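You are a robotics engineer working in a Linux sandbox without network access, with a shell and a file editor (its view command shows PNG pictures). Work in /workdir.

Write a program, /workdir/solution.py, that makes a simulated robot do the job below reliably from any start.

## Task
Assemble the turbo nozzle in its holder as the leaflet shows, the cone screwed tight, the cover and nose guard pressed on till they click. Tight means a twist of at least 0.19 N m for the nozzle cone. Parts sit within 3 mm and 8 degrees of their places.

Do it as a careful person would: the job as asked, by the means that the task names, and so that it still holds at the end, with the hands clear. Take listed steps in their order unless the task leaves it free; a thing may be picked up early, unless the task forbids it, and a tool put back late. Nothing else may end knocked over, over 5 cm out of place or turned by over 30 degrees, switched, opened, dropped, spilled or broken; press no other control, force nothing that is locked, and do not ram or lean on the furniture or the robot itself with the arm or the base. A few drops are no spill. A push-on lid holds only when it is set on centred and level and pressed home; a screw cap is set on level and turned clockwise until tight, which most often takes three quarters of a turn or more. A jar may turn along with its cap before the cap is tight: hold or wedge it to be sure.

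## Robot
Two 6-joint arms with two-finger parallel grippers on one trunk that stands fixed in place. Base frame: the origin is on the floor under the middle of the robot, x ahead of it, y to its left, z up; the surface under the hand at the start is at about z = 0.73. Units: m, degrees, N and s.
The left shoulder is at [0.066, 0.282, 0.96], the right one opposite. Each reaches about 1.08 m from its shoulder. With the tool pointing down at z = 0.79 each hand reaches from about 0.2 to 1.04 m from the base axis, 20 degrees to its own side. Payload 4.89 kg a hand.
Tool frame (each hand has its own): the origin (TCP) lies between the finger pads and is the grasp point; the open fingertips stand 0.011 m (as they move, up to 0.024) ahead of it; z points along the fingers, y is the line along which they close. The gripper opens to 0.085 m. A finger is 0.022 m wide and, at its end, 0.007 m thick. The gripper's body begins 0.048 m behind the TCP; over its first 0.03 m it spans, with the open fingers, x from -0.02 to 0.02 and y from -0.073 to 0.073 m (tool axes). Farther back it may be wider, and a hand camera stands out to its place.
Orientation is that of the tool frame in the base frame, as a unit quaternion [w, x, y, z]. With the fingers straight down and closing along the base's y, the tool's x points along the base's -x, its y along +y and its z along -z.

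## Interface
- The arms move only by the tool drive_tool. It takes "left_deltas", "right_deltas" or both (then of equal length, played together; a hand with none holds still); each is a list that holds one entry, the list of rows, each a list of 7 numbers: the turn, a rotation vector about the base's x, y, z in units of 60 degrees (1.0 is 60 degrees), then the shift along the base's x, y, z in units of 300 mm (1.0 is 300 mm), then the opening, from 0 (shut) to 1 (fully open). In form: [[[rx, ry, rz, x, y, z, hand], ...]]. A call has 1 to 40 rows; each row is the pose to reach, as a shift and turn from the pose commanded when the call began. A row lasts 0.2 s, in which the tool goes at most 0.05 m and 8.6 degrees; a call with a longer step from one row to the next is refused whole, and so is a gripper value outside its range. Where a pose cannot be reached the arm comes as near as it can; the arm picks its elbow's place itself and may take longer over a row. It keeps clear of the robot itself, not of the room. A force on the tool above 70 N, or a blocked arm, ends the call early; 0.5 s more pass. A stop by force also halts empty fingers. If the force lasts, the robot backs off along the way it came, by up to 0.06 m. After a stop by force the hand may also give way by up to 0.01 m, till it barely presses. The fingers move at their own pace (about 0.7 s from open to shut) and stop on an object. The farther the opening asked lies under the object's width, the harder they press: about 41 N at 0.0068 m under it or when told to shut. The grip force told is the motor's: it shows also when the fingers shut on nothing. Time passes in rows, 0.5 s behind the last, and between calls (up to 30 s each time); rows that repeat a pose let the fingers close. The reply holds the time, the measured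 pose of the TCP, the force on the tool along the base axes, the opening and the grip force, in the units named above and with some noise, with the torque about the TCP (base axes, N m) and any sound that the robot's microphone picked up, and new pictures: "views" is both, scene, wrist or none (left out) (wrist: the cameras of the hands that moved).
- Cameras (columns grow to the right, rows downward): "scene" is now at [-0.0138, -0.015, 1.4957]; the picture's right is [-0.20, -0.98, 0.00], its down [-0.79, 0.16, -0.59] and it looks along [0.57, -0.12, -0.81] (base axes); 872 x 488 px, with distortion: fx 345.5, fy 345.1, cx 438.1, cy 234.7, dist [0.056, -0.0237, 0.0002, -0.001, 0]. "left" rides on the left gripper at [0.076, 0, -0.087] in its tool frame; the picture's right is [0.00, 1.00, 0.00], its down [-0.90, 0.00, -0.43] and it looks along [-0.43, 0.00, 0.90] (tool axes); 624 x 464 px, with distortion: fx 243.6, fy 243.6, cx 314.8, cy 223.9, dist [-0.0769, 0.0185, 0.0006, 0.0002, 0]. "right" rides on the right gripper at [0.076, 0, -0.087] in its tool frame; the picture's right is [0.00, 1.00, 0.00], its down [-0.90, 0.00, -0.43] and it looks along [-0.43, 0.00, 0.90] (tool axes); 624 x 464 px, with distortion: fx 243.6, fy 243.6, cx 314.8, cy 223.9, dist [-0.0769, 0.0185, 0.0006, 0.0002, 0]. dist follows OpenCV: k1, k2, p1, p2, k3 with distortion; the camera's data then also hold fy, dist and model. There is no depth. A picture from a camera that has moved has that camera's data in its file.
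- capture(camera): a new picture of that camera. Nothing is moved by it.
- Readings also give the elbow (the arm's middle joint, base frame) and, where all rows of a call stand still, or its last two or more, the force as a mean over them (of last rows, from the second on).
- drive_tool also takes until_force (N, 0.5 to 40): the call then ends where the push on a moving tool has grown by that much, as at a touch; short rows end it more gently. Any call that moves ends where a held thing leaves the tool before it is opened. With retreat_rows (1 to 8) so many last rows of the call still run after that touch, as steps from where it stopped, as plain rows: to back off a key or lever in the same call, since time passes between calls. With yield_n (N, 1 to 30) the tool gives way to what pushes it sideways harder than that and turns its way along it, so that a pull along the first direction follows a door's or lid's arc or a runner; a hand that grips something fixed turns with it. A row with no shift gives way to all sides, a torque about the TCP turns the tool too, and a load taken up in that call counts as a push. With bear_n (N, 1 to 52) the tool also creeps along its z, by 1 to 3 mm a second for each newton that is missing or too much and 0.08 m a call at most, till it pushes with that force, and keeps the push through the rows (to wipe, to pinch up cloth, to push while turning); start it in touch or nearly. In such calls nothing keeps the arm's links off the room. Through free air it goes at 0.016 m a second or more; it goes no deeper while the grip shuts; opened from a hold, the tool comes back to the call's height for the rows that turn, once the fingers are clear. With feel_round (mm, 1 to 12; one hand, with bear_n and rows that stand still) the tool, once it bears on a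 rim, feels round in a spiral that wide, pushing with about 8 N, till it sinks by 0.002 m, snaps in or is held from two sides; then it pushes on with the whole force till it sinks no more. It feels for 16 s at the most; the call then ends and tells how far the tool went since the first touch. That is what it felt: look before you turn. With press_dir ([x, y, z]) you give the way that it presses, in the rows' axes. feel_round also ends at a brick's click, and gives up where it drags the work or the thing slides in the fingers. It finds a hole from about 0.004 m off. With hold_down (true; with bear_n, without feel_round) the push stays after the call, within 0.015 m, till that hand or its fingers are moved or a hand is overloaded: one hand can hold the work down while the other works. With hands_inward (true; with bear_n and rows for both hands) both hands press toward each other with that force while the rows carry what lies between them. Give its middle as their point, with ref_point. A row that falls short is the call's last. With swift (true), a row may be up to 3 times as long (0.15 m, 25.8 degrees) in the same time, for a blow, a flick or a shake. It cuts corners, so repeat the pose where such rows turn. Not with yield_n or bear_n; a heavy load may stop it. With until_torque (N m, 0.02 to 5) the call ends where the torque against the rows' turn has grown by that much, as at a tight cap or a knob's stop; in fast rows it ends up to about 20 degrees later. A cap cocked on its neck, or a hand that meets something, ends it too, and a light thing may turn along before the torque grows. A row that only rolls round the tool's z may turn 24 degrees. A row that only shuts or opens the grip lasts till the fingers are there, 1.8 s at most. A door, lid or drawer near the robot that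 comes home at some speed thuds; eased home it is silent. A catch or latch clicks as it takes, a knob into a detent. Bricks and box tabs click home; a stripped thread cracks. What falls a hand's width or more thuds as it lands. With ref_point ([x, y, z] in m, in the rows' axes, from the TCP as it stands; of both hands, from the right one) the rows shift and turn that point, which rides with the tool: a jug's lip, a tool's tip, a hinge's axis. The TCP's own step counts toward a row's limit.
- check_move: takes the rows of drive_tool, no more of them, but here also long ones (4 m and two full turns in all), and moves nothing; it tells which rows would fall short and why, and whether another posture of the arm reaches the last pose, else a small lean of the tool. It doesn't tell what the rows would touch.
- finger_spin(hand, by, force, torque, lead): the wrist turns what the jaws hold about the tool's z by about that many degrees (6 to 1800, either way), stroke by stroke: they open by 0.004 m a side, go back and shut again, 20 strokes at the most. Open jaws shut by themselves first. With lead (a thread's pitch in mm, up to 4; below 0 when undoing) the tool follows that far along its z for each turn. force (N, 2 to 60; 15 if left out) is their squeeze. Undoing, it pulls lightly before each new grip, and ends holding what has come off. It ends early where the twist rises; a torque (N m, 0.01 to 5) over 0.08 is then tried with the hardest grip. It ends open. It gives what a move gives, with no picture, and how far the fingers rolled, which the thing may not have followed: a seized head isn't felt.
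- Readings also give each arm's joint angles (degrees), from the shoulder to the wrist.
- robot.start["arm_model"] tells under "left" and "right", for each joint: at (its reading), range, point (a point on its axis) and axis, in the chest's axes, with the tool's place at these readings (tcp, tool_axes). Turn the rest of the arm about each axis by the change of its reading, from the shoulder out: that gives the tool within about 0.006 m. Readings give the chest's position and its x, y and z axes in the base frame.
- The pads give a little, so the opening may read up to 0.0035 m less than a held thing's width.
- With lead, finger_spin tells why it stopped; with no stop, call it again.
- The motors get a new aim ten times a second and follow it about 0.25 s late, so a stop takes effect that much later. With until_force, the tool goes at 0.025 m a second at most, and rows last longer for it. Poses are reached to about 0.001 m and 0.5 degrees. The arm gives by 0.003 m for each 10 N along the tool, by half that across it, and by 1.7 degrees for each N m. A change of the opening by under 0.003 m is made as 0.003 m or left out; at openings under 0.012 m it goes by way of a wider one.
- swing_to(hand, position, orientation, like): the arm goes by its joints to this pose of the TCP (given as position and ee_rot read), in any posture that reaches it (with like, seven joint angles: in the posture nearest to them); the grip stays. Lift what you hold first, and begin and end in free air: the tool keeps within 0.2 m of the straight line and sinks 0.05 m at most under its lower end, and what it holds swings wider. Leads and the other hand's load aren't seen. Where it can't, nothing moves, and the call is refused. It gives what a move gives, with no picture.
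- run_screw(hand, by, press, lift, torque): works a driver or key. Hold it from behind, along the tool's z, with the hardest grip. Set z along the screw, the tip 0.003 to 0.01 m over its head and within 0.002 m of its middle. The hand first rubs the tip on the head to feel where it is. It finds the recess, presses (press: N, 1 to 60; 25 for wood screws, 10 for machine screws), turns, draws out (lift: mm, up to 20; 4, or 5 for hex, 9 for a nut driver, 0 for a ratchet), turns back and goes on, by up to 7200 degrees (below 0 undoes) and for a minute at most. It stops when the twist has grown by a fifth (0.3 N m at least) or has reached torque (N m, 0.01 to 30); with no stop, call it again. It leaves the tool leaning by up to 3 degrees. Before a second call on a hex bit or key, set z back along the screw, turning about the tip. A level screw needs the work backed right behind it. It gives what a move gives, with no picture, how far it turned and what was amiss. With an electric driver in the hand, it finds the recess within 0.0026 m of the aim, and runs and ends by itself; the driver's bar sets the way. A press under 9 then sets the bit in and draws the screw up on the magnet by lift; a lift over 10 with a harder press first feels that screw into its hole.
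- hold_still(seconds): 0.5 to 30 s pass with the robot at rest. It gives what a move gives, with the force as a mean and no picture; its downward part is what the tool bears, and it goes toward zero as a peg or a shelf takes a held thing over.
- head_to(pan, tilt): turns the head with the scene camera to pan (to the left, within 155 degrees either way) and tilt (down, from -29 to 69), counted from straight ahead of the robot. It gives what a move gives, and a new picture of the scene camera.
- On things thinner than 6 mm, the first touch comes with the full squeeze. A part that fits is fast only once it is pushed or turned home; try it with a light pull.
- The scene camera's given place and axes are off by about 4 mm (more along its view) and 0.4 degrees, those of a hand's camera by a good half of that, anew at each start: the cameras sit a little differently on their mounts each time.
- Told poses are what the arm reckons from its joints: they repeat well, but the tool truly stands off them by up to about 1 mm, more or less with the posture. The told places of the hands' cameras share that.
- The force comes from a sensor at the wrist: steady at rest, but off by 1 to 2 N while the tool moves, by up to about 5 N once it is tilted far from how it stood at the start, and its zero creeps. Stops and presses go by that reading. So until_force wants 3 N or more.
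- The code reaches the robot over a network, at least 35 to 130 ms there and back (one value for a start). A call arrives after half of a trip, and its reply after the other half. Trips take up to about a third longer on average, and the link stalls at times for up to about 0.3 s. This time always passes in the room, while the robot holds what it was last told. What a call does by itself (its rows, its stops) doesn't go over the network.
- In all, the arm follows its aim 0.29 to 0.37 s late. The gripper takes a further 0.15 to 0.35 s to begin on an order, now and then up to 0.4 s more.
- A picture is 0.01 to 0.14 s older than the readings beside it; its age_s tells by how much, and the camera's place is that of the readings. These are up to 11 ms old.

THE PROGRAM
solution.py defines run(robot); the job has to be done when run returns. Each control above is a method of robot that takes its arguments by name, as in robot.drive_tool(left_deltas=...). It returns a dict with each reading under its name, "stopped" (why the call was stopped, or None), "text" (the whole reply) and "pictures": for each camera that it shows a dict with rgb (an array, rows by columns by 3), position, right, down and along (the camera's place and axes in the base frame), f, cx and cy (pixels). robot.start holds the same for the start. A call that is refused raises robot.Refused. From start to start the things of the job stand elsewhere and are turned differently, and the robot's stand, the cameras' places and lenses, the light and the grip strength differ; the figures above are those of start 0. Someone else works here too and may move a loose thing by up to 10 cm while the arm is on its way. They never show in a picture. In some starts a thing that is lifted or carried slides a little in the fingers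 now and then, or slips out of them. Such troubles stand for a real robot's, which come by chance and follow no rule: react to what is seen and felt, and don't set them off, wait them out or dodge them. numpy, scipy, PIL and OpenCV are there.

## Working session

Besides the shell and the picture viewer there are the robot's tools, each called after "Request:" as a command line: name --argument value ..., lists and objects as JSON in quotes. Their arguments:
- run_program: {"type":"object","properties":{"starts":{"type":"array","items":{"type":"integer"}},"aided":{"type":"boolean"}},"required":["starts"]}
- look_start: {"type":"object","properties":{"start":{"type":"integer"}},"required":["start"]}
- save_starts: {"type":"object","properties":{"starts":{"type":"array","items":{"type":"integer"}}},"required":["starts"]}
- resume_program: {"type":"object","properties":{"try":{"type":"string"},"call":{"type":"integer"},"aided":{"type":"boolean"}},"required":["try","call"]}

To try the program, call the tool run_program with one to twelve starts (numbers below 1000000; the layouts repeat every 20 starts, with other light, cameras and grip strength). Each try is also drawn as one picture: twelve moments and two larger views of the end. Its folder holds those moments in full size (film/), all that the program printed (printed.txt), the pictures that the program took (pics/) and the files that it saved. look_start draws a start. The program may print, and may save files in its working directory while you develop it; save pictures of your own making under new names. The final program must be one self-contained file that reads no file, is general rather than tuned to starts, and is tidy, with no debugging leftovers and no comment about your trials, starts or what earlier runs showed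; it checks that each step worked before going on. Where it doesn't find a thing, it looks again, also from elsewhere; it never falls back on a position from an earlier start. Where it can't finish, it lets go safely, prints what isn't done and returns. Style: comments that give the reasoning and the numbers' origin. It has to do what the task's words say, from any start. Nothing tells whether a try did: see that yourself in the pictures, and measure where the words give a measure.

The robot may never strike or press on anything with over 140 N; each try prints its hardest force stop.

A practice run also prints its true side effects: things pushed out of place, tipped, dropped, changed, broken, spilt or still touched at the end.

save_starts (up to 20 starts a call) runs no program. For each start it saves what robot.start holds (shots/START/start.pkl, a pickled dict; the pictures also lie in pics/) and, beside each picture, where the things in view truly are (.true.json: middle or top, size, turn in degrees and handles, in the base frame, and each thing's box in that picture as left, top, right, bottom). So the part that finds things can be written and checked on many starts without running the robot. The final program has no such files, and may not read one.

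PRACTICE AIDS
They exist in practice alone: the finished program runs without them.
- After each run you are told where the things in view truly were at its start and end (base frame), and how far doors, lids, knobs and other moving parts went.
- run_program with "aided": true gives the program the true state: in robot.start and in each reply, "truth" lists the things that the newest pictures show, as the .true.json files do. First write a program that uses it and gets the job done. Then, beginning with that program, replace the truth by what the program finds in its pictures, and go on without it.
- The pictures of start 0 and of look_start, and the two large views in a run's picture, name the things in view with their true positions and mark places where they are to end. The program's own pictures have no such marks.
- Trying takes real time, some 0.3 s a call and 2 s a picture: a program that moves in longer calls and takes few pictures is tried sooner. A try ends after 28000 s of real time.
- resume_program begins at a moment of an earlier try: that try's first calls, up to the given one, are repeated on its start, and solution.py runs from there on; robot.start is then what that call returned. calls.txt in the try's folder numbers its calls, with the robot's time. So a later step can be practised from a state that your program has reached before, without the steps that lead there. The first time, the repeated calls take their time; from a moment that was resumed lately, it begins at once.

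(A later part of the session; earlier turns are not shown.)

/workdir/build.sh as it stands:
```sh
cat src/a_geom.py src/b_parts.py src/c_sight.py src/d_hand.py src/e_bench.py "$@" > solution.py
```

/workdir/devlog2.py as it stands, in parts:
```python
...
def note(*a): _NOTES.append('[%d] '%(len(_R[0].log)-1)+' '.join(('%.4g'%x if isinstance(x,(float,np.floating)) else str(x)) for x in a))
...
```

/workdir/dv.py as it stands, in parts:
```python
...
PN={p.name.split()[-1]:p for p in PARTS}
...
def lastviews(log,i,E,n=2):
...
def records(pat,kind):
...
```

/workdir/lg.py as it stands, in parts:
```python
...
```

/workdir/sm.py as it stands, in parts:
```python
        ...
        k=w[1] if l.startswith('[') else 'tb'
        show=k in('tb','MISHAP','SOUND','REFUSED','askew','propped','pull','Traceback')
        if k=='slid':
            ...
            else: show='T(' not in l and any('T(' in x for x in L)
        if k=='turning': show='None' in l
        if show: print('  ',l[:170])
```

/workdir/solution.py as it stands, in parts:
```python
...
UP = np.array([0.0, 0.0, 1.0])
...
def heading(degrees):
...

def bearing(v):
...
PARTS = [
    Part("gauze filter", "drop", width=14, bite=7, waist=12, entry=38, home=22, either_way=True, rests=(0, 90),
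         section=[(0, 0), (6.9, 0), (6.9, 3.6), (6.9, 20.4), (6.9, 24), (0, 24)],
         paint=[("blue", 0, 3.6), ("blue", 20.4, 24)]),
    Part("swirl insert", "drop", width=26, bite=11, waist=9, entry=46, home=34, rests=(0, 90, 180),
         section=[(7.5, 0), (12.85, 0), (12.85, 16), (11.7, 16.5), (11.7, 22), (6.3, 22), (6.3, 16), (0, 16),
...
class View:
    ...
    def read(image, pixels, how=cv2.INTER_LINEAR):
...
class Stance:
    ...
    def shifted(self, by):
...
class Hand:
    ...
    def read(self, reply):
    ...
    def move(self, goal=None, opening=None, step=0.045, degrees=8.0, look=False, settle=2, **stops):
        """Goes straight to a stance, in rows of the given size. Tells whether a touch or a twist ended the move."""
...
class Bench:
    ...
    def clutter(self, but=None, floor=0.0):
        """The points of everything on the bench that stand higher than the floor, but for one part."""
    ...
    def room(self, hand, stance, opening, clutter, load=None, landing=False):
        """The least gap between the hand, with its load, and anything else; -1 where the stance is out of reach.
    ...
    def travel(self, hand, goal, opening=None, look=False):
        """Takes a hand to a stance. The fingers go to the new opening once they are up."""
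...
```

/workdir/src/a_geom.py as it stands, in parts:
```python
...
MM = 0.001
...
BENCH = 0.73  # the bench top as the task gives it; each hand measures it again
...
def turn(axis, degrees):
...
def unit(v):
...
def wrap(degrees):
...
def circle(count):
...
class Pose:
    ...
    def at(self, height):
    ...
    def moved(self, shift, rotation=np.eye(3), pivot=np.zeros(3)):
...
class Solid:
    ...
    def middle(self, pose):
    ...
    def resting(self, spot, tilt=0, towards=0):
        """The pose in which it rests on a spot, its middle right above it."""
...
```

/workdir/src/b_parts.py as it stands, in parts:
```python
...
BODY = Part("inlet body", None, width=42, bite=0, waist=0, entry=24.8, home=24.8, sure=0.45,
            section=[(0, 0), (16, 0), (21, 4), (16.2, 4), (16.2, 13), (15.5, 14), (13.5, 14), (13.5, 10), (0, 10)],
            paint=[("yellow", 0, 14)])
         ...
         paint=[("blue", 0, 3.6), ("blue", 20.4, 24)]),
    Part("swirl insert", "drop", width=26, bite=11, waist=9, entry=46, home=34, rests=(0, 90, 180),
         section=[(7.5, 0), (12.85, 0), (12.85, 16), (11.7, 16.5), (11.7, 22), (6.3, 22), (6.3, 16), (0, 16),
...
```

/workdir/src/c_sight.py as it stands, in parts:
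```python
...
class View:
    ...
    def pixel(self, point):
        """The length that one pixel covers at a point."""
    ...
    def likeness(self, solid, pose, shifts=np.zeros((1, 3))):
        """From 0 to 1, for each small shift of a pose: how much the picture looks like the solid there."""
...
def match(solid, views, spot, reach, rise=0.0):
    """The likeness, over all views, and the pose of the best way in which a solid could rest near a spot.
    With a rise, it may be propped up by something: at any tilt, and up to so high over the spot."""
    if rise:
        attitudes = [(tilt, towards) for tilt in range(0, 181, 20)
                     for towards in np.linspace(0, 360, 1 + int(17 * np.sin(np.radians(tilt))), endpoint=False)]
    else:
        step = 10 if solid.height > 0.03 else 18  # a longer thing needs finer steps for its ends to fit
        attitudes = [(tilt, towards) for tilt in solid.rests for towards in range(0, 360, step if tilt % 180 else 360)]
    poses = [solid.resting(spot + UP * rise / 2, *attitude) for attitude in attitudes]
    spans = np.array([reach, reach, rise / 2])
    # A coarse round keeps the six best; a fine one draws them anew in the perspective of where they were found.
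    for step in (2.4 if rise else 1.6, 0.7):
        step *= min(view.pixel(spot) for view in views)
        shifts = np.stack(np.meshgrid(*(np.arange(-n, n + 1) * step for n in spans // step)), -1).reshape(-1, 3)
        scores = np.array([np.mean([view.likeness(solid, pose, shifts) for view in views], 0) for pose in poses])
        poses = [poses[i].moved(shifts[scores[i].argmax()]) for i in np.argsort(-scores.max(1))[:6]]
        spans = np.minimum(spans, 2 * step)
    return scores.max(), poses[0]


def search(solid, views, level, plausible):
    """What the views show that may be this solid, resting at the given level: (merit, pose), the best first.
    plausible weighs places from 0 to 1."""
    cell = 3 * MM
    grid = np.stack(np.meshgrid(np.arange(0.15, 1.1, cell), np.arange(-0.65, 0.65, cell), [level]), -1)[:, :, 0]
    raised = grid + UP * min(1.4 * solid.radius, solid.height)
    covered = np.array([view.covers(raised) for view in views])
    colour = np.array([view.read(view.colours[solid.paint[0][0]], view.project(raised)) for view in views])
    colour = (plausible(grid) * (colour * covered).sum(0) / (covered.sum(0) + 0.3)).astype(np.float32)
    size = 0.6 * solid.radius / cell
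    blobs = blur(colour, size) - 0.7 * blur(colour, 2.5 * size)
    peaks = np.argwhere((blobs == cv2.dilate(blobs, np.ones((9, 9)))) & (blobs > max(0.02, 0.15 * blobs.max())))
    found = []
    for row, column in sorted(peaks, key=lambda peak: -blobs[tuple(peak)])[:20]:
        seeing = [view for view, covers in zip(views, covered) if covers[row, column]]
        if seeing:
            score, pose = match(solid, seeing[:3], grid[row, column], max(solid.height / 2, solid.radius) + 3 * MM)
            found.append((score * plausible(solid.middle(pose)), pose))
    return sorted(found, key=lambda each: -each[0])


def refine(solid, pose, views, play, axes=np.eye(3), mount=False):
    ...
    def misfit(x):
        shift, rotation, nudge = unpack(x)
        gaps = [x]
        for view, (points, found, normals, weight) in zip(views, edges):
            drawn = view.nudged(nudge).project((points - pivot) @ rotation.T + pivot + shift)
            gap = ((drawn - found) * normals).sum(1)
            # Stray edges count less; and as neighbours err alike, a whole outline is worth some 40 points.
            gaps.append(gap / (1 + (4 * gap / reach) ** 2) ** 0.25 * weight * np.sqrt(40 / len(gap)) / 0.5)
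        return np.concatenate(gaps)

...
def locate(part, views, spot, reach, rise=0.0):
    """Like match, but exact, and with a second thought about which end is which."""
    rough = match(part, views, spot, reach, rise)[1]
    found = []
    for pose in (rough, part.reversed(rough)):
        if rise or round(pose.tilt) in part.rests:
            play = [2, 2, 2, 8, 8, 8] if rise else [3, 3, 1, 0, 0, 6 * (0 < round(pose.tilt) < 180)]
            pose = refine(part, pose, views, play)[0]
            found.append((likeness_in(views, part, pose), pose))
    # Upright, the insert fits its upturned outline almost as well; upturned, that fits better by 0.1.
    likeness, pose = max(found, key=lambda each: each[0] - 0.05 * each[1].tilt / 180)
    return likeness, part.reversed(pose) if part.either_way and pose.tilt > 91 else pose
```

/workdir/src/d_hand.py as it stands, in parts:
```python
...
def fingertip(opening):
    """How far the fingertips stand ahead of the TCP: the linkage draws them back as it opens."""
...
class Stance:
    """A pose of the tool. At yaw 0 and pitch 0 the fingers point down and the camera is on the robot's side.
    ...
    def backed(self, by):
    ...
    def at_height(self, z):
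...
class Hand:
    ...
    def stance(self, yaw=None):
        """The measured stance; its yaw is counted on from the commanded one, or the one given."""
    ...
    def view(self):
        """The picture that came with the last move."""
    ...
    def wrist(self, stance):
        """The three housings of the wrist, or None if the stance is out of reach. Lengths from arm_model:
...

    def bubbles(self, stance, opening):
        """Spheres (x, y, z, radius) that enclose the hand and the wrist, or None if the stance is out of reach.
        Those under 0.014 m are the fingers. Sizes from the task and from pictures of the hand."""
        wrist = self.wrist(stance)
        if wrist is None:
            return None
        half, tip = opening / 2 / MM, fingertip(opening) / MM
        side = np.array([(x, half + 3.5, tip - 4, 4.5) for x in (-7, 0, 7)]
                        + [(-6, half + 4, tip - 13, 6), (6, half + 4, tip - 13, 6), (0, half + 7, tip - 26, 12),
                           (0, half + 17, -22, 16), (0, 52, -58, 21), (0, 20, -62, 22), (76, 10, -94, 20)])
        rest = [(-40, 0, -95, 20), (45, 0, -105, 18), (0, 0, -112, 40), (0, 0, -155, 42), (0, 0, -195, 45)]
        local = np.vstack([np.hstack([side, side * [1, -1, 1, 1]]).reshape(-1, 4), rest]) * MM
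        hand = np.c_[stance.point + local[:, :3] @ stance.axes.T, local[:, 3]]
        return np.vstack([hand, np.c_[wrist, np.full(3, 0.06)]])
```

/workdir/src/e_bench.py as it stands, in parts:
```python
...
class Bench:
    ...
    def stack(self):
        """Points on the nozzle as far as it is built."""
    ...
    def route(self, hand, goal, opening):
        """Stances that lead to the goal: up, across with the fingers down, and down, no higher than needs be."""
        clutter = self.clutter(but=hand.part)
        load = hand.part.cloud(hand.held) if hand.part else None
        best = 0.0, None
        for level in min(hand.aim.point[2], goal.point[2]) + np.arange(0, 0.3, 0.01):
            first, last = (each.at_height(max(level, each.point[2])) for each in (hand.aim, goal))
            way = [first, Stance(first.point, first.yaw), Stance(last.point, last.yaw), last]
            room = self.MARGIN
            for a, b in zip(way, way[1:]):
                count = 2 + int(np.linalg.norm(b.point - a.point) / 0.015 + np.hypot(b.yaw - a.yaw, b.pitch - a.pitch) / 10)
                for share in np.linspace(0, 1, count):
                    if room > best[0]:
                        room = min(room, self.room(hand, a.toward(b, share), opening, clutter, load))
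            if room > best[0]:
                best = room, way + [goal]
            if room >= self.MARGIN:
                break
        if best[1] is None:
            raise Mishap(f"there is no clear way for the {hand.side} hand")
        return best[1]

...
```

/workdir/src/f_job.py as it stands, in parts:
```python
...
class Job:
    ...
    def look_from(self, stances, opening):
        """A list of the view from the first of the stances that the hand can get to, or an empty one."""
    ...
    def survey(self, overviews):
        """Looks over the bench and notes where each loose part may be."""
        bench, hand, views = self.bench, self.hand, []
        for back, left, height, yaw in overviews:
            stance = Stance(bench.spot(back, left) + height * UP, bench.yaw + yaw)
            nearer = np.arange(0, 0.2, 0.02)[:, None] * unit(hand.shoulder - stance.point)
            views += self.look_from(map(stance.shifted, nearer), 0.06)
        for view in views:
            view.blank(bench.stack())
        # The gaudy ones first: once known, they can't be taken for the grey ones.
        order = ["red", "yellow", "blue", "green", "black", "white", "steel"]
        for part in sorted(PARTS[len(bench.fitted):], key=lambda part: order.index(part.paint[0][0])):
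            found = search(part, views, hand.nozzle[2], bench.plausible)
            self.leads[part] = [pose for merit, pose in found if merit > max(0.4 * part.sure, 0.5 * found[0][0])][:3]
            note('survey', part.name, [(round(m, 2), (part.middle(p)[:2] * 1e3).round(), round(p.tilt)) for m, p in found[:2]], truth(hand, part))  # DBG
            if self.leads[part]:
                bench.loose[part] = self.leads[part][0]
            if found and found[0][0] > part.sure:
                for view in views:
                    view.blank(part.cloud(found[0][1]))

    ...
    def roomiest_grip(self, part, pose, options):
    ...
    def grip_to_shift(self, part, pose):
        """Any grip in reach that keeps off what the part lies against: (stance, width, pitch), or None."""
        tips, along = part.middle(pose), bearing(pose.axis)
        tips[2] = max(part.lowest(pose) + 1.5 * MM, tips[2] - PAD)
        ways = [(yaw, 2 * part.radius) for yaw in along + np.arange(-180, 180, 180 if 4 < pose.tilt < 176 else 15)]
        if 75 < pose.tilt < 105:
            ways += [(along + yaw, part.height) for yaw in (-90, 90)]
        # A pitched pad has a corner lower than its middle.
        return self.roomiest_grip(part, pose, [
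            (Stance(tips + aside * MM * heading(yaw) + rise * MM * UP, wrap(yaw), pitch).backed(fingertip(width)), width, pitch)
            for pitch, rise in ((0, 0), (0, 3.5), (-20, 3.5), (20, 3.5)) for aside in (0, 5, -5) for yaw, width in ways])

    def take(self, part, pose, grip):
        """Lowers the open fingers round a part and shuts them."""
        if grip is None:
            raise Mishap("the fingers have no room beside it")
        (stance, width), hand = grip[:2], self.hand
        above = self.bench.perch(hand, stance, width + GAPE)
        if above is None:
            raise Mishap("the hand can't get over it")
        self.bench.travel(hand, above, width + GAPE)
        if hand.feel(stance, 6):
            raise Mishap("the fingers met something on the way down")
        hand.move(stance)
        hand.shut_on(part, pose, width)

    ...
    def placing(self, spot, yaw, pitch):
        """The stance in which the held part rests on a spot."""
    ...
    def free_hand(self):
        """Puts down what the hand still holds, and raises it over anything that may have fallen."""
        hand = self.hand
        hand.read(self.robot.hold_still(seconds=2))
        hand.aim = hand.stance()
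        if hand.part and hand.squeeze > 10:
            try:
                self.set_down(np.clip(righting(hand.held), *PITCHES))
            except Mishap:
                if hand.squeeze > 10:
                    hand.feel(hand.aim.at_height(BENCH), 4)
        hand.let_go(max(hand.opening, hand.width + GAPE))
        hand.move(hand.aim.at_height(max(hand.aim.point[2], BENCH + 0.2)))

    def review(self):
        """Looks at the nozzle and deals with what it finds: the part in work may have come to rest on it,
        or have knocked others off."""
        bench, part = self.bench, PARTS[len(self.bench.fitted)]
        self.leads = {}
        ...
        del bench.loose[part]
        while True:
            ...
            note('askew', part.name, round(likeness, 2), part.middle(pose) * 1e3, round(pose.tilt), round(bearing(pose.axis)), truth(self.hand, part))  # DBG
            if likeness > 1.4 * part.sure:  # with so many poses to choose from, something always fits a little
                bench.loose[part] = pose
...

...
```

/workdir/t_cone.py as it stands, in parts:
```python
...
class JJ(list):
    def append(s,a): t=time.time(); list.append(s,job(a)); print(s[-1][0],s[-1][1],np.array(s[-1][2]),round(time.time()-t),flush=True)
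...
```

```bash
cd /workdir; cat > chaos.py <<'E'
# ---- development only: lets go of parts on purpose, to exercise the recoveries ----
_rng=[None]; _plan=[]; _phase=['']
_drive=Hand.drive
def _chaos_drive(self,path,look,stops):
    for p in _plan:
        if self.part and self.part.name==p[0] and _phase[0]==p[1] and (len(path)>8 or p[1]=='hover'):
            _plan.remove(p)
            k=int(len(path)*p[2]); note('FORCED',p,k,len(path))
            if k: _drive(self,path[:k],False,stops)
            self.asked=self.opening+.008
            _drive(self,path[k:k+4] or path[-1:],False,{})
            _drive(self,[self.aim]*3,False,{})
    return _drive(self,path,look,stops)
Hand.drive=_chaos_drive
_lower=Job.lower_onto_nozzle
def _chaos_lower(self,yaw):
    h=self.hand
    for p in _plan:
        if h.part.name==p[0] and p[1] in('far','near','beside'):
            _plan.remove(p); b=self.bench; r=_rng[0]
            if p[1]=='far':
                for t in range(200):
                    spot=b.spot(r.uniform(.05,b.leaflet-.03),r.uniform(-.15,.15))
                    st=self.placing(spot+UP*.01,bearing(spot-h.shoulder),-25)
                    if b.room(h,st.shifted(UP*.02),.04,b.clutter(but=h.part))>.012 and b.room(h,st,.04,b.clutter(but=h.part))>0: break
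            elif p[1]=='near':
                st=self.placing(b.nozzle+heading(r.uniform(0,360))*(h.part.radius+r.uniform(.024,.035))+UP*.04,yaw,0)
            else:
                st=self.placing(b.nozzle+heading(r.uniform(0,360))*r.uniform(.003,.009)+UP*(h.part.entry+.006),yaw,0)
            note('FORCED',p,st.point)
            b.travel(h,st); h.move(opening=h.opening+.008)
    _phase[0]='travel'
    try: return _lower(self,yaw)
    finally: _phase[0]=''
Job.lower_onto_nozzle=_chaos_lower
_allow=Job.allow_for_sliding
def _chaos_allow(self): _allow(self); _phase[0]='hover'
Job.allow_for_sliding=_chaos_allow
_run1=run
def run(robot):
    r=_rng[0]=np.random.default_rng(int(robot.start['pictures']['scene']['rgb'].sum()))
    for i in r.choice(7,NCHAOS,replace=False):
        _plan.append((PARTS[i].name,str(r.choice(MODES)),round(r.uniform(.3,.9),2)))
    _run1(robot)
NCHAOS=4; MODES=['travel','hover','far','near','beside']
E
sh build.sh src/f_job.py devlog2.py chaos.py; sed -i "s/show=k in('tb',/show=k in('FORCED','tb',/" sm.py; python3 -c "import ast;ast.parse(open('solution.py').read())"
```

```text
(no output)
```

Request:
run_program --starts '[49,52,53,54,55,56]' --aided true

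```text
start 49: the program ran to its end; ended at 732 s after 245 calls; force stops 0; side effects: none; picture: runs/032_start49/film.png
truly, at the start (base frame, m): gauze filter middle [0.803, 0.131, 0.742], turned -116.0 degrees; swirl insert middle [0.722, -0.065, 0.741], turned 35.0 degrees; rotor middle [0.631, -0.073, 0.748], turned -65.0 degrees; ceramic seat middle [0.577, -0.076, 0.734], turned -14.0 degrees; nozzle cone middle [0.887, 0.072, 0.749], turned 131.0 degrees; nozzle cover middle [0.714, -0.151, 0.752], turned -40.0 degrees; nose guard middle [0.654, -0.028, 0.736], turned -136.0 degrees; nozzle inlet body middle [0.803, 0.018, 0.751], turned -135.0 degrees
truly, at the end (base frame, m): swirl insert middle [0.803, 0.018, 0.775], turned 37.0 degrees; rotor middle [0.803, 0.017, 0.799], turned -13.0 degrees; ceramic seat middle [0.803, 0.018, 0.815], turned -46.0 degrees; nozzle cone middle [0.905, 0.039, 0.749], turned -170.0 degrees; nozzle cover middle [0.714, -0.151, 0.752], turned -40.0 degrees; nose guard middle [0.654, -0.028, 0.736], turned -136.0 degrees; nozzle inlet body middle [0.803, 0.018, 0.751], turned -135.0 degrees; leaflet middle [1.012, -0.137, 0.863], turned -138.0 degrees; yellow tray middle [1.036, 0.251, 0.741], turned -135.0 degrees
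rotor: it slipped out of the fingers; trying again.
ceramic seat: there is no clear way for the left hand; trying again.
ceramic seat: it slipped out of the fingers; trying again.
nozzle cone: it slipped out of the fingers; trying again.
nozzle cone: there is no clear way for the left hand; trying again.
nozzle cone: there is no clear way for the left hand; trying again.
nozzle cone: there is no clear way for the left hand; trying again.
nozzle cone: there is no clear way for the left hand; trying again.
Stopped: nozzle cone: there is no clear way for the left hand.
Stopped: there is no clear way for the left hand.
Not fitted: nozzle cone, nozzle cover, nose guard.

start 52: the program ran to its end; ended at 215 s after 62 calls; force stops 0; side effects: none; picture: runs/032_start52/film.png
truly, at the start (base frame, m): gauze filter middle [0.861, 0.168, 0.742], turned -1.0 degrees; swirl insert middle [0.838, -0.073, 0.741], turned -39.0 degrees; rotor middle [0.693, -0.066, 0.748], turned -169.0 degrees; ceramic seat middle [0.581, -0.022, 0.734], turned 79.0 degrees; nozzle cone middle [0.845, 0.061, 0.749], turned -70.0 degrees; nozzle cover middle [0.721, -0.14, 0.752], turned -12.0 degrees; nose guard middle [0.81, -0.2, 0.736], turned 17.0 degrees; nozzle inlet body middle [0.755, -0.02, 0.751], turned -90.0 degrees; yellow tray middle [0.755, 0.31, 0.741], turned -90.0 degrees
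truly, at the end (base frame, m): gauze filter middle [0.754, -0.014, 0.771], turned 11.0 degrees; swirl insert middle [0.838, -0.073, 0.741], turned -39.0 degrees; rotor middle [0.693, -0.066, 0.748], turned -169.0 degrees; ceramic seat middle [0.581, -0.022, 0.734], turned 79.0 degrees; nozzle cone middle [0.845, 0.061, 0.749], turned -70.0 degrees; nozzle cover middle [0.721, -0.14, 0.752], turned -12.0 degrees; nose guard middle [0.81, -0.2, 0.736], turned 17.0 degrees; nozzle inlet body middle [0.755, -0.02, 0.751], turned -90.0 degrees; leaflet middle [1.021, -0.033, 0.863], turned -93.0 degrees; yellow tray middle [0.755, 0.31, 0.741], turned -90.0 degrees; new piston middle [0.695, 0.585, 0.752], turned -90.0 degrees
truly, parts that move: light switch rocker turns from -7 (shut) to 7 (open) degrees: 7 at the start, 7 to 7 on the way, 7 at the end
gauze filter: it slipped out of the fingers; trying again.
gauze filter: the fingers have no room beside it; trying again.
CRASH cv2.error: OpenCV(4.12.0) /io/opencv/modules/imgproc/src/imgwarp.cpp:1703: error: (-215:Assertion failed) !_map1.empty() in function 'remap'

start 53: the program ran to its end; ended at 1082 s after 379 calls; force stops 0; side effects: none; picture: runs/032_start53/film.png
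truly, at the start (base frame, m): gauze filter middle [0.691, 0.036, 0.742], turned -96.0 degrees; swirl insert middle [0.441, -0.245, 0.741], turned 24.0 degrees; rotor middle [0.535, -0.01, 0.748], turned -114.0 degrees; ceramic seat middle [0.636, 0.034, 0.734], turned -87.0 degrees; nozzle cone middle [0.689, -0.11, 0.749], turned 177.0 degrees; nozzle cover middle [0.548, -0.282, 0.752], turned -111.0 degrees; nose guard middle [0.511, -0.085, 0.736], turned -33.0 degrees; yellow tray middle [0.605, 0.21, 0.741], turned -90.0 degrees; nozzle inlet body middle [0.605, -0.12, 0.751], turned -90.0 degrees; leaflet middle [0.855, -0.09, 0.863], turned -92.0 degrees; leaflet middle [0.879, 0.37, 0.863], turned -90.0 degrees; new piston middle [0.545, 0.485, 0.752], turned -90.0 degrees; light switch rocker middle [0.983, 0.15, 1.193], turned to 7.0 degrees (shut -7.0, open 7.0)
truly, at the end (base frame, m): rotor middle [0.605, -0.12, 0.799], turned -117.0 degrees; ceramic seat middle [0.605, -0.12, 0.815], turned -89.0 degrees; nozzle cone middle [0.605, -0.12, 0.793], turned 121.0 degrees; nozzle cover middle [0.605, -0.12, 0.804], turned -63.0 degrees; nose guard middle [0.605, -0.12, 0.836], turned -36.0 degrees; new piston middle [0.545, 0.485, 0.752], turned -90.0 degrees; rusty piston middle [0.705, 0.555, 0.752], turned -90.0 degrees
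truly, parts that move: light switch rocker turns from -7 (shut) to 7 (open) degrees: 7 at the start, 7 to 7 on the way, 7 at the end
gauze filter: it slipped out of the fingers; trying again.
swirl insert: it slipped out of the fingers; trying again.
nozzle cone: it slipped out of the fingers; trying again.
nose guard: it slipped out of the fingers; trying again.
The nozzle is assembled.

start 54: the program ran to its end; ended at 1511 s after 466 calls; force stops 0; side effects: none; picture: runs/032_start54/film.png
truly, at the start (base frame, m): gauze filter middle [0.543, 0.014, 0.742], turned -122.0 degrees; swirl insert middle [0.817, 0.11, 0.741], turned 178.0 degrees; rotor middle [0.688, -0.102, 0.748], turned -51.0 degrees; ceramic seat middle [0.792, -0.13, 0.734], turned 44.0 degrees; nozzle cone middle [0.75, 0.142, 0.749], turned 31.0 degrees; nozzle cover middle [0.798, -0.058, 0.752], turned -75.0 degrees; nose guard middle [0.595, -0.091, 0.736], turned -71.0 degrees; nozzle inlet body middle [0.705, 0.03, 0.751], turned -90.0 degrees; yellow tray middle [0.705, 0.36, 0.741], turned -90.0 degrees
truly, at the end (base frame, m): nozzle cone middle [0.705, 0.03, 0.793], turned 78.0 degrees; nozzle cover middle [0.705, 0.03, 0.804], turned 71.0 degrees; nose guard middle [0.705, 0.03, 0.836], turned -102.0 degrees; new piston middle [0.645, 0.635, 0.752], turned -90.0 degrees
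truly, parts that move: light switch rocker turns from -7 (shut) to 7 (open) degrees: 7 at the start, 7 to 7 on the way, 7 at the end
rotor: it slipped out of the fingers; trying again.
nozzle cone: it slipped out of the fingers; trying again.
nozzle cone: it slipped out of the fingers; trying again.
nozzle cover: it slipped out of the fingers; trying again.
nose guard: it slipped out of the fingers; trying again.
nose guard: it is nowhere to be seen; trying again.
nose guard: it lay askew on the nozzle; trying again.
The nozzle is assembled.

start 55: the program ran to its end; ended at 962 s after 340 calls; force stops 0; side effects: none; picture: runs/032_start55/film.png
truly, at the start (base frame, m): gauze filter middle [0.521, -0.08, 0.742], turned 97.0 degrees; swirl insert middle [0.765, 0.12, 0.741], turned 32.0 degrees; rotor middle [0.621, 0.125, 0.748], turned -106.0 degrees; ceramic seat middle [0.769, 0.072, 0.734], turned 101.0 degrees; nozzle cone middle [0.722, -0.064, 0.749], turned 37.0 degrees; nozzle cover middle [0.499, 0.08, 0.752], turned -109.0 degrees; nose guard middle [0.483, -0.143, 0.736], turned -59.0 degrees; nozzle inlet body middle [0.655, 0.03, 0.751], turned -90.0 degrees; yellow tray middle [0.655, 0.36, 0.741], turned -90.0 degrees; leaflet middle [0.914, 0.053, 0.863], turned -89.0 degrees
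truly, at the end (base frame, m): swirl insert middle [0.655, 0.031, 0.775], turned 35.0 degrees; rotor middle [0.655, 0.03, 0.799], turned -44.0 degrees; ceramic seat middle [0.655, 0.03, 0.815], turned 95.0 degrees; nozzle cone middle [0.655, 0.03, 0.793], turned 110.0 degrees; nozzle cover middle [0.655, 0.03, 0.804], turned 88.0 degrees; nose guard middle [0.655, 0.03, 0.836], turned -59.0 degrees; new piston middle [0.595, 0.635, 0.752], turned -90.0 degrees
swirl insert: it slipped out of the fingers; trying again.
rotor: it slipped out of the fingers; trying again.
ceramic seat: it slipped out of the fingers; trying again.
nozzle cone: it slipped out of the fingers; trying again.
The nozzle is assembled.

start 56: the program ran to its end; ended at 932 s after 315 calls; force stops 0; side effects: none; picture: runs/032_start56/film.png
truly, at the start (base frame, m): gauze filter middle [0.509, 0.096, 0.742], turned -46.0 degrees; swirl insert middle [0.615, 0.293, 0.741], turned 104.0 degrees; rotor middle [0.645, -0.008, 0.748], turned -35.0 degrees; ceramic seat middle [0.599, -0.036, 0.734], turned -7.0 degrees; nozzle cone middle [0.694, 0.149, 0.749], turned 133.0 degrees; nozzle cover middle [0.537, -0.028, 0.752], turned -82.0 degrees; nose guard middle [0.643, -0.101, 0.736], turned 53.0 degrees; yellow tray middle [0.605, 0.41, 0.741], turned -90.0 degrees; nozzle inlet body middle [0.605, 0.08, 0.751], turned -90.0 degrees; leaflet middle [0.867, 0.1, 0.863], turned -91.0 degrees; leaflet middle [0.879, 0.57, 0.863], turned -90.0 degrees; light switch rocker middle [0.984, 0.35, 1.193], turned to 7.0 degrees (shut -7.0, open 7.0)
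truly, at the end (base frame, m): nozzle cone middle [0.605, 0.08, 0.793], turned -50.0 degrees; nozzle cover middle [0.605, 0.08, 0.804], turned 72.0 degrees; nose guard middle [0.605, 0.08, 0.836], turned 53.0 degrees; new piston middle [0.545, 0.685, 0.752], turned -90.0 degrees; yellow tray middle [0.605, 0.41, 0.741], turned -90.0 degrees
truly, parts that move: light switch rocker turns from -7 (shut) to 7 (open) degrees: 7 at the start, 7 to 7 on the way, 7 at the end
gauze filter: it slipped out of the fingers; trying again.
swirl insert: it slipped out of the fingers; trying again.
ceramic seat: it slipped out of the fingers; trying again.
nozzle cover: it slipped out of the fingers; trying again.
The nozzle is assembled.
```

```bash
cd /workdir; python3 sm.py 032 | cut -c1-170 | awk '/^==/{n=0} {if(++n>32)next; print}'
```

```text
== runs/032_start49 [242]
   [76] FORCED ('rotor', 'near', 0.48) [ 0.8  -0.02  0.81]
   [80] MISHAP rotor: it slipped out of the fingers
   [85] sits rotor 0 [ 0.97  0.36 -0.75] T(885 -74 738 t90 y4)
   [85] askew rotor 0 [787.88   3.43 798.41] 3 106 T(885 -74 738 t90 y4)
   [92] turning None
   [140] seen ceramic seat 0.05 [561.23 -78.77 739.3 ] tilt 90 69 dz 0.4 T(674 -60 734 t0 y-10)
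   [140] MISHAP ceramic seat: there is no clear way for the left hand
   [145] sits ceramic seat 0.11 [ 0.34 -0.05 -2.3 ] T(674 -60 734 t0 y-10)
   [145] askew ceramic seat 0.1 [805.86  13.45 819.74] 62 45 T(674 -60 734 t0 y-10)
   [155] FORCED ('ceramic seat', 'near', 0.76) [ 0.8  -0.02  0.8 ]
   [159] MISHAP ceramic seat: it slipped out of the fingers
   [164] sits ceramic seat 0.08 [ 0.06 -0.06 -2.03] T(800 -28 742 t90 y-2)
   [164] askew ceramic seat 0.1 [807.43  14.65 819.4 ] 59 -113 T(800 -28 742 t90 y-2)
   [172] turning None
   [227] MISHAP nozzle cone: it slipped out of the fingers
   [230] MISHAP nozzle cone: there is no clear way for the left hand
   [233] MISHAP nozzle cone: there is no clear way for the left hand
   [236] MISHAP nozzle cone: there is no clear way for the left hand
   [239] MISHAP nozzle cone: there is no clear way for the left hand
   [242] MISHAP nozzle cone: there is no clear way for the left handTraceback (most recent call last):
  File "/workdir/sm.py", line 7, in <module>
    print('==',d,L[-2].split()[0])
                 ~~~~~~~~~~~~~^^^
IndexError: list index out of range
```

```bash
cd /workdir; sed -i "s/L=open(d+'\/notes.txt').read().split('\\\\n')/L=[l for l in open(d+'\/notes.txt').read().split('\\\\n') if l]/; s/L\[-2\].split/L[-1].split/" sm.py; python3 sm.py 032_start5 | cut -c1-150 | grep -v 'slipped out' | awk '/^==/{n=0} {if(++n>40)next; print}'; python3 lg.py 032_start49 136 140 | cut -c1-200;  python3 lg.py 032_start49 222 231 | cut -c1-200
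```

```text
== runs/032_start52 cv2.error:
   [47] FORCED ('gauze filter', 'beside', 0.34) [ 0.75 -0.01  0.82]
   [57] sits gauze filter 0.09 [-0.7  -0.53 -4.55] T(754 -14 771 t48 y11)
   [57] askew gauze filter 0.58 [755.61 -11.63 770.17] 30 121 T(754 -14 771 t48 y11)
   [57] turning None
   [57] MISHAP gauze filter: the fingers have no room beside it
   [62] Traceback (most recent call last):
     File "solution.py", line 1282, in run
       try: _run0(r)
     File "solution.py", line 1248, in run
     File "solution.py", line 1227, in assemble
     File "solution.py", line 1201, in review
       pose = self.sits(part, views)
     File "solution.py", line 1149, in sits
       pose = refine(part, pose, views, [0.5, 0.5, 1, 0, 0, 0])[0]
     File "solution.py", line 418, in refine
       points, *rest = view.nudged(nudge).nearest_edges(solid, pose.moved(start, rotation, pivot), reach)
     File "solution.py", line 332, in nearest_edges
       strips = self.read(self.shades, pixels[:, None] + normals[:, None] * offsets[:, None], cv2.INTER_CUBIC)
     File "solution.py", line 288, in read
       return cv2.remap(image.astype(np.float32, copy=False), pixels.astype(np.float32), None, how)
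   cv2.error: OpenCV(4.12.0) /io/opencv/modules/imgproc/src/imgwarp.cpp:1703: error: (-215:Assertion failed) !_map1.empty() in function 'remap'
== runs/032_start53 [373]
   [45] FORCED ('gauze filter', 'near', 0.64) [ 0.63 -0.13  0.81]
   [54] sits gauze filter 0 [ 0.68 -0.37  0.35] T(689 -147 737 t90 y19)
   [54] askew gauze filter 0 [ 593.52 -132.2   760.93] 3 103 T(689 -147 737 t90 y19)
   [97] FORCED ('swirl insert', 'near', 0.81) [ 0.63 -0.15  0.81]
   [106] sits swirl insert 0.2 [-0.44  0.19 -4.14] T(741 -215 743 t90 y108)
   [106] askew swirl insert 0.32 [ 598.35 -125.99  771.8 ] 166 -133 T(741 -215 743 t90 y108)
   [113] turning None
   [196] turning None
   [230] FORCED ('nozzle cone', 'far', 0.51) [0.69 0.   0.78]
   [241] sits nozzle cone 0.09 [ 0.05 -0.21 -2.73] T(713 18 764 t0 y-36)
   [241] askew nozzle cone 0.13 [ 595.71 -121.92  801.83] 15 -175 T(713 18 764 t0 y-36)
   [339] FORCED ('nose guard', 'beside', 0.74) [ 0.61 -0.12  0.87]
   [348] sits nose guard 0 [0.01 0.19 8.74] T(694 -14 736 t0 y-34)
   [348] askew nose guard 0.03 [ 604.91 -109.59  842.39] 26 -62 T(694 -14 736 t0 y-34)
== runs/032_start54 [460]
   [79] FORCED ('rotor', 'near', 0.74) [0.75 0.04 0.81]
   [88] sits rotor 0 [ 0.13  0.09 -1.52] T(767 37 738 t90 y-90)
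   [88] askew rotor 0.09 [716.84  31.72 812.07] 28 165 T(767 37 738 t90 y-90)
   [96] propped 0.38 [767.53  36.39 738.11] tilt 79 0
   [96] turning None
   [152] slid ceramic seat 6 0.16 0.12 0.016 T(705 31 846 t0 y44) off[-0.  0.  0.] dt0
   [174] sits nozzle cone 0.11 [-0.46 -0.17 -2.82] T(728 113 749 t102 y23)
   [174] askew nozzle cone 0.16 [698.87  36.79 791.78] 80 85 T(728 113 749 t102 y23)
   [201] FORCED ('nozzle cone', 'near', 0.55) [0.74 0.06 0.81]
   [210] sits nozzle cone 0.12 [-0.1  -0.3  -2.85] T(755 63 766 t8 y-22)
   [210] askew nozzle cone 0.15 [712.84  41.71 778.15] 90 23 T(755 63 766 t8 y-22)
   [219] seen nozzle cone 0.17 [752.82  62.84 762.43] tilt 0 0 dz -1.5 T(755 63 766 t8 y-22)
   [219] propped 0.16 [752.44  62.69 761.37] tilt 1 -3
   [224] seen nozzle cone 0.08 [705.14  13.19 750.22] tilt 102 92 dz -0.2 T(755 63 766 t8 y-22)
   [224] propped 0.12 [697.38   8.64 761.47] tilt 142 -96
   [227] seen nozzle cone 0.09 [734.21 291.79 764.09] tilt 0 0 dz 0.1 T(755 63 766 t8 y-22)
   [235] seen nozzle cone 0.1 [688.51 291.83 762.79] tilt 0 0 dz -1.2 T(755 63 766 t8 y-22)
   [238] seen nozzle cone 0.08 [862.95 237.75 750.57] tilt 102 -72 dz 0.1 T(755 63 766 t8 y-22)
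   [241] seen nozzle cone 0.06 [802.19 -48.59 750.21] tilt 102 -69 dz 0.2 T(755 63 766 t8 y-22)
   [241] propped 0.07 [787.68 -40.55 772.43] tilt 42 123
   [250] seen nozzle cone 0.11 [759.77  62.85 766.09] tilt 0 0 dz 2.1 T(755 63 766 t8 y-22)
   [250] propped 0.3 [755.44  62.79 766.5 ] tilt 7 -1
   [335] FORCED ('nozzle cover', 'beside', 0.69) [0.7  0.03 0.92]
   [363] seen nose guard 0.02 [599.49 -72.52 745.61] tilt 90 16 dz 0.2 T(590 -156 736 t0 y-98)
   [376] FORCED ('nose guard', 'beside', 0.47) [0.7  0.03 0.87]
   [385] sits nose guard 0.19 [-0.06  0.66 -1.95] T(699 34 839 t21 y-101)
   [385] askew nose guard 0.4 [698.75  33.65 840.03] 22 155 T(699 34 839 t21 y-101)
   [391] seen nose guard 0.01 [ 779.33 -333.76  743.83] tilt 90 12 dz -1.6 T(699 34 839 t21 y-101)
   [393] seen nose guard 0.09 [734.13  -0.4  745.64] tilt 90 167 dz 0.2 T(699 34 839 t21 y-101)
   [393] propped 0.1 [738.29   2.94 751.43] tilt 69 1
   [396] seen nose guard 0.17 [714.57  59.75 746.34] tilt 90 87 dz 0.5 T(699 34 839 t21 y-101)
   [396] propped 0.19 [712.73  58.75 747.05] tilt 84 -83
   [404] seen nose guard 0 [ 437.37 -261.27  743.66] tilt 90 -90 dz -2.2 T(699 34 839 t21 y-101)
   [414] seen nose guard 0 [ 706.64 -109.77  736.3 ] tilt 0 0 dz -0.1 T(699 34 839 t21 y-101)
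   [417] seen nose guard 0.17 [735.04  51.27 746.39] tilt 90 180 dz 0.5 T(699 34 839 t21 y-101)
   [417] propped 0.2 [725.14  65.46 742.29] tilt 82 36
   [417] MISHAP nose guard: it is nowhere to be seen
   [422] sits nose guard 0.17 [-0.41  0.   -1.55] T(699 34 839 t21 y-101)
   [422] askew nose guard 0.51 [698.72  33.39 839.79] 21 152 T(699 34 839 t21 y-101)
== runs/032_start55 [334]
   [65] FORCED ('swirl insert', 'hover', 0.86) 2 3
   [82] FORCED ('rotor', 'near', 0.77) [0.69 0.03 0.81]
   [91] sits rotor 0 [ 0.43  0.36 -0.97] T(726 31 738 t90 y-89)
   [91] askew rotor 0.05 [670.19  30.85 805.05] 22 -171 T(726 31 738 t90 y-89)
   [98] turning None
   [149] FORCED ('ceramic seat', 'near', 0.77) [0.67 0.   0.8 ]
   [158] sits ceramic seat 0.14 [-0.02  0.9  -1.92] T(693 -32 734 t0 y97)
   [158] askew ceramic seat 0.15 [654.18  30.2  813.99] 14 41 T(693 -32 734 t0 y97)
   [181] turning None
   [216] FORCED ('nozzle cone', 'beside', 0.6) [0.65 0.03 0.86]
   [222] sits nozzle cone 0.09 [-0.46  0.15  8.62] T(544 -17 764 t0 y-53)
   [222] askew nozzle cone 0.18 [646.16  26.91 800.89] 21 109 T(544 -17 764 t0 y-53)
== runs/032_start56 [309]
   [49] FORCED ('gauze filter', 'hover', 0.32) 0 3
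   [65] FORCED ('swirl insert', 'far', 0.35) [0.7  0.02 0.78]
   [76] sits swirl insert 0.27 [-0.12  0.78 -6.3 ] T(725 25 741 t0 y80)
   [76] askew swirl insert 0.28 [601.22  83.46 771.22] 7 123 T(725 25 741 t0 y80)
   [119] FORCED ('ceramic seat', 'far', 0.57) [0.68 0.23 0.77]
   [130] sits ceramic seat 0.12 [ 0.08  0.03 -2.08] T(704 225 738 t90 y-107)
   [130] askew ceramic seat 0.09 [605.75  78.46 821.11] 85 84 T(704 225 738 t90 y-107)
   [159] slid ceramic seat 0 0.17 0.17 0.016 T(605 80 847 t180 y-112) off[ 0.  0. -0.] dt180
   [255] FORCED ('nozzle cover', 'far', 0.63) [0.67 0.22 0.83]
   [266] sits nozzle cover 0 [ 0.94 -1.63 -0.83] T(692 216 762 t0 y71)
   [266] askew nozzle cover 0 [589.79  63.56 796.95] 4 -5 T(692 216 762 t0 y71)
136 drive_tool left 20 [  0.    0.  -89.8   0.2  -0.1  14.2  35.6] {} t 420.8 [802.3  17.7 858.3] op 0.0359 0.0 F [-0.3, 0.0, 0.1] Tz -0.02  
137 drive_tool left 21 [ 0.   0.  90.   0.1 -0.2 -0.1 35.6] {} t 425.8 [802.7  17.7 857.9] op 0.0359 0.1 F [0.1, -0.6, -0.2] Tz 0.0  
138 drive_tool left 19 [   0.     0.   -90.  -226.7  -92.8  -49.2   35.8] {} t 430.5 [575.9 -75.6 809.1] op 0.0359 0.1 F [0.0, -0.4, 0.3] Tz -0.01  
139 drive_tool left 4 [  0.    0.    0.    0.    0.  -30.1  35.8] {} t 432.1 [576.1 -75.4 778.6] op 0.0359 0.1 F [0.2, -0.2, 0.3] Tz 0.0  
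140 drive_tool left 21 [ 0.   0.  90.   0.   0.   0.  35.8] {} t 437.1 [575.7 -75.4 778.6] op 0.0359 0.1 F [0.1, 0.2, 0.0] Tz 0.01  
222 drive_tool left 5 [  0.    0.  -24.2  13.4  -0.7 -15.7  53.8] {} t 690.0 [893.7  65.  801.9] op 0.054 0.0 F [-0.5, -0.1, 0.4] Tz 0.01  
223 drive_tool left 11 [-30.  -26.4   0.   -0.1  -0.1   0.   53.8] {} t 693.0 [893.3  64.6 801.7] op 0.054 0.1 F [-0.5, -1.5, 1.0] Tz 0.11  
224 drive_tool left 14 [  0.    0.    0.    0.1   0.  -39.9  53.8] {'until_force': 6} t 696.5 [893.3  64.6 761.7] op 0.054 0.1 F [0.0, -1.5, 1.5] Tz 0.08  
225 drive_tool left 3 [ 0.   0.   0.   0.   0.   0.  53.8] {} t 697.9 [893.3  64.6 761.8] op 0.054 0.0 F [0.1, -1.7, 1.8] Tz 0.07  
226 drive_tool left 1 [ 0.   0.   0.   0.   0.   0.  32.8] {} t 699.3 [893.3  64.7 761.9] op 0.0421 19.5 F [-0.1, -1.5, 2.2] Tz 0.07  
227 drive_tool left 2 [ 0.   0.   0.   0.   0.  40.  32.8] {} t 700.9 [893.3  64.2 802.9] op 0.0424 0.1 F [-0.2, -1.0, 0.9] Tz 0.03  
228 hold_still right 0  {'seconds': 2} t 703.5 [ 380.3 -550.  1049.9] op 0.0281 0.1 F [0.5, 0.7, 0.0] Tz 0.02  
229 drive_tool left 1 [ 0.   0.   0.   0.   0.   0.  53.8] {} t 704.9 [893.4  64.6 801.8] op 0.054 0.0 F [-0.3, -1.1, 0.9] Tz 0.06  
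230 drive_tool left 7 [  0.    0.    0.    0.    0.  128.2  53.8] {} t 707.0 [893.5  64.5 930.3] op 0.054 0.1 F [0.0, -1.0, 0.3] Tz 0.01  
231 hold_still right 0  {'seconds': 2} t 709.7 [ 380.3 -550.  1049.9] op 0.0281 0.1 F [0.4, 0.8, 0.0] Tz 0.03  
```

```bash
cd /workdir; python3 - <<'E'
def rep(a,b,new):
    global s
    i=s.index(a); j=s.index(b,i); s=s[:i]+new+s[j:]
def sub(a,b):
    global s
    assert a in s,a
    s=s.replace(a,b)
p='src/c_sight.py'; s=open(p).read()
sub('''        return cv2.remap(image''','''        if not pixels.size:
            return np.zeros(pixels.shape[:-1] + image.shape[2:])
        return cv2.remap(image''')
sub("np.sqrt(40 / len(gap))","np.sqrt(40 / max(len(gap), 1))")
rep("    if rise:\n        attitudes","def search(",'''    if rise:
        attitudes = [(tilt, towards) for tilt in range(0, 181, 20)
                     for towards in np.linspace(0, 360, 1 + int(17 * np.sin(np.radians(tilt))), endpoint=False)]
        rounds = (2.4, 0), (1.6, 7), (0.7, 3)
    else:
        step = 10 if solid.height > 0.03 else 18  # a longer thing needs finer steps for its ends to fit
        attitudes = [(tilt, towards) for tilt in solid.rests for towards in range(0, 360, step if tilt % 180 else 360)]
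        rounds = (1.6, 0), (0.7, 0)
    poses = [solid.resting(spot + UP * rise / 2, *attitude) for attitude in attitudes]
    spans = np.array([reach, reach, rise / 2])
    # Each round, of so many pixels and degrees a step, draws the six best anew in the perspective of where they are.
    for step, wobble in rounds:
        if wobble:
            poses += [pose.moved(0, turn(pose.axes @ axis, wobble), solid.middle(pose)) for pose in poses for axis in circle(6)]
        step *= min(view.pixel(spot) for view in views)
        shifts = np.stack(np.meshgrid(*(np.arange(-n, n + 1) * step for n in spans // step)), -1).reshape(-1, 3)
        scores = np.array([np.mean([view.likeness(solid, pose, shifts) for view in views], 0) for pose in poses])
        poses = [poses[i].moved(shifts[scores[i].argmax()]) for i in np.argsort(-scores.max(1))[:6]]
        spans = np.minimum(spans, 2 * step)
    return scores.max(), poses[0]


''')
sub("play = [2, 2, 2, 8, 8, 8] if rise","play = [2, 2, 2, 4, 4, 4] if rise")
open(p,'w').write(s)

p='src/b_parts.py'; s=open(p).read()
sub('entry=46, home=34, rests','entry=46, home=34, sure=0.4, rests')
open(p,'w').write(s)

p='src/d_hand.py'; s=open(p).read()
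sub('''    def bubbles(''','''    def in_reach(self, stance):
        """The stance, drawn toward the shoulder as far as it takes to be in reach."""
        way = unit((self.shoulder - stance.point) * [1, 1, 0])
        pulls = (pull for pull in np.arange(0, 0.25, 0.01) if self.wrist(stance.shifted((pull - 0.005) * way)) is not None)
        return stance.shifted(next(pulls, 0) * way)

    def bubbles(''')
open(p,'w').write(s)

p='src/e_bench.py'; s=open(p).read()
sub('''            way = [first, Stance(first.point, first.yaw), Stance(last.point, last.yaw), last]
''','''            way = [*map(hand.in_reach, (first, Stance(first.point, first.yaw), Stance(last.point, last.yaw), last))]
''')
open(p,'w').write(s)

p='src/f_job.py'; s=open(p).read()
sub('''            nearer = np.arange(0, 0.2, 0.02)[:, None] * unit(hand.shoulder - stance.point)
            views += self.look_from(map(stance.shifted, nearer), 0.06)
''','''            views += self.look_from([hand.in_reach(stance)], 0.06)
''')
sub("hand.move(hand.aim.at_height(max(hand.aim.point[2], BENCH + 0.2)))","hand.move(hand.in_reach(hand.aim.at_height(max(hand.aim.point[2], BENCH + 0.2))))")
sub("likeness > 1.4 * part.sure:","likeness > part.sure + 0.07:")
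rep("        # A pitched pad has a corner","    def take(",'''        # As deep as there is room for, while 3 mm of the axis are between the pads. A pitched pad's corner is 3.5 mm lower.
        rises = np.arange(0, max(4 * MM, max(pose.foot[2], pose.at(part.height)[2]) - tips[2] - 3 * MM), 3.5 * MM)
        return self.roomiest_grip(part, pose, [
            (Stance(tips + aside * MM * heading(yaw) + rise * UP, wrap(yaw), pitch).backed(fingertip(width)), width, pitch)
            for pitch in (0, -20, 20) for rise in rises[bool(pitch):5] for aside in (0, 5, -5) for yaw, width in ways])

''')
open(p,'w').write(s)
E
cat > t_ask.py <<'E'
from dv import *
for pat,kind in (('032_start52','askew'),('032_start54','(askew|propped)'),('032_start5[36]','askew (swirl|nozzle cone)')):
  for run,log,E,i,l in records(pat,kind):
    vs,nz=lastviews(log,i,E); t=time.time()
    if 'askew' in l:
        part=[p for p in PARTS if p.name in l][0]
        for v in vs: v.floor=nz[2]+(BODY.home+BODY.height)*(part.fixing=='drop')
        L,p=locate(part,vs,nz+part.home*UP,.012,part.entry-part.home+.004)
    elif i in(96,219,250):
        part=PN['rotor' if i==96 else 'cone']; c=np.array(re.search(r'\[([^\]]*)\] tilt',l)[1].split(),float)*1e-3; c[2]=nz[2]
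        L,p=locate(part,vs,c,.015,.018)
    else: continue
    print(l[:110],'=>',round(L,2),part.middle(p)*1e3,round(p.tilt),round(bearing(p.axis)),round(time.time()-t),flush=True)
E
OMP_NUM_THREADS=1 python3 t_ask.py
```

```text
[57] askew gauze filter 0.58 [755.61 -11.63 770.17] 30 121 T(754 -14 771 t48 y11) => 0.58 [755.17 -12.24 769.82] 32 112 2
[88] askew rotor 0.09 [716.84  31.72 812.07] 28 165 T(767 37 738 t90 y-90) => 0.12 [716.9   36.48 812.84] 27 -175 1
[96] propped 0.38 [767.53  36.39 738.11] tilt 79 0 => 0.39 [767.45  36.5  737.62] 82 1 3
[174] askew nozzle cone 0.16 [698.87  36.79 791.78] 80 85 T(728 113 749 t102 y23) => 0.18 [696.44  30.85 801.04] 15 -166 3
[210] askew nozzle cone 0.15 [712.84  41.71 778.15] 90 23 T(755 63 766 t8 y-22) => 0.15 [696.56  28.7  801.04] 15 170 3
[219] propped 0.16 [752.44  62.69 761.37] tilt 1 -3 => 0.36 [754.9   62.6  766.23] 9 -2 5
[250] propped 0.3 [755.44  62.79 766.5 ] tilt 7 -1 => 0.32 [754.98  62.69 766.53] 8 0 4
[385] askew nose guard 0.4 [698.75  33.65 840.03] 22 155 T(699 34 839 t21 y-101) => 0.4 [698.73  33.61 839.94] 22 153 3
[422] askew nose guard 0.51 [698.72  33.39 839.79] 21 152 T(699 34 839 t21 y-101) => 0.51 [698.71  33.39 839.74] 21 151 3
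[439] askew nose guard 0.01 [700.57  40.76 845.12] 61 17 T(595 34 736 t0 y-102) => 0.0 [701.1   40.72 844.85] 56 16 3
[106] askew swirl insert 0.32 [ 598.35 -125.99  771.8 ] 166 -133 T(741 -215 743 t90 y108) => 0.33 [ 601.72 -120.67  768.46] 169 -138 3
[241] askew nozzle cone 0.13 [ 595.71 -121.92  801.83] 15 -175 T(713 18 764 t0 y-36) => 0.13 [ 596.53 -119.48  800.39] 11 174 3
[76] askew swirl insert 0.28 [601.22  83.46 771.22] 7 123 T(725 25 741 t0 y80) => 0.37 [604.34  82.84 768.12] 168 89 3
```

```bash
cd /workdir; sh build.sh src/f_job.py devlog2.py chaos.py; python3 - <<'E'
s=open('sm.py').read()
s=s.replace("        if k=='turning': show='None' in l\n","""        if k=='MISHAP' and 'slipped' in l and any('FORCED' in x for x in L[max(0,L.index(l)-3):L.index(l)]): show=False
        if k=='askew': show=float(re.search(r'[a-z] (-?[\\d.]+) ',l)[1])>.22
        if k=='sits': show=.19<float(re.search(r'[a-z] (-?[\\d.]+) ',l)[1])<.45 or ('cone' in l or 'cover' in l or 'guard' in l) and float(re.search(r'[a-z] (-?[\\d.]+) ',l)[1])>.14
        if k=='slid' and 'seat' in l: show=False
        if k=='propped': show=float(w[2])>.22
        if k=='FORCED': l=l[:l.index(')')+1]
""")
open('sm.py','w').write(s)
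E
```

```text
(no output)
```

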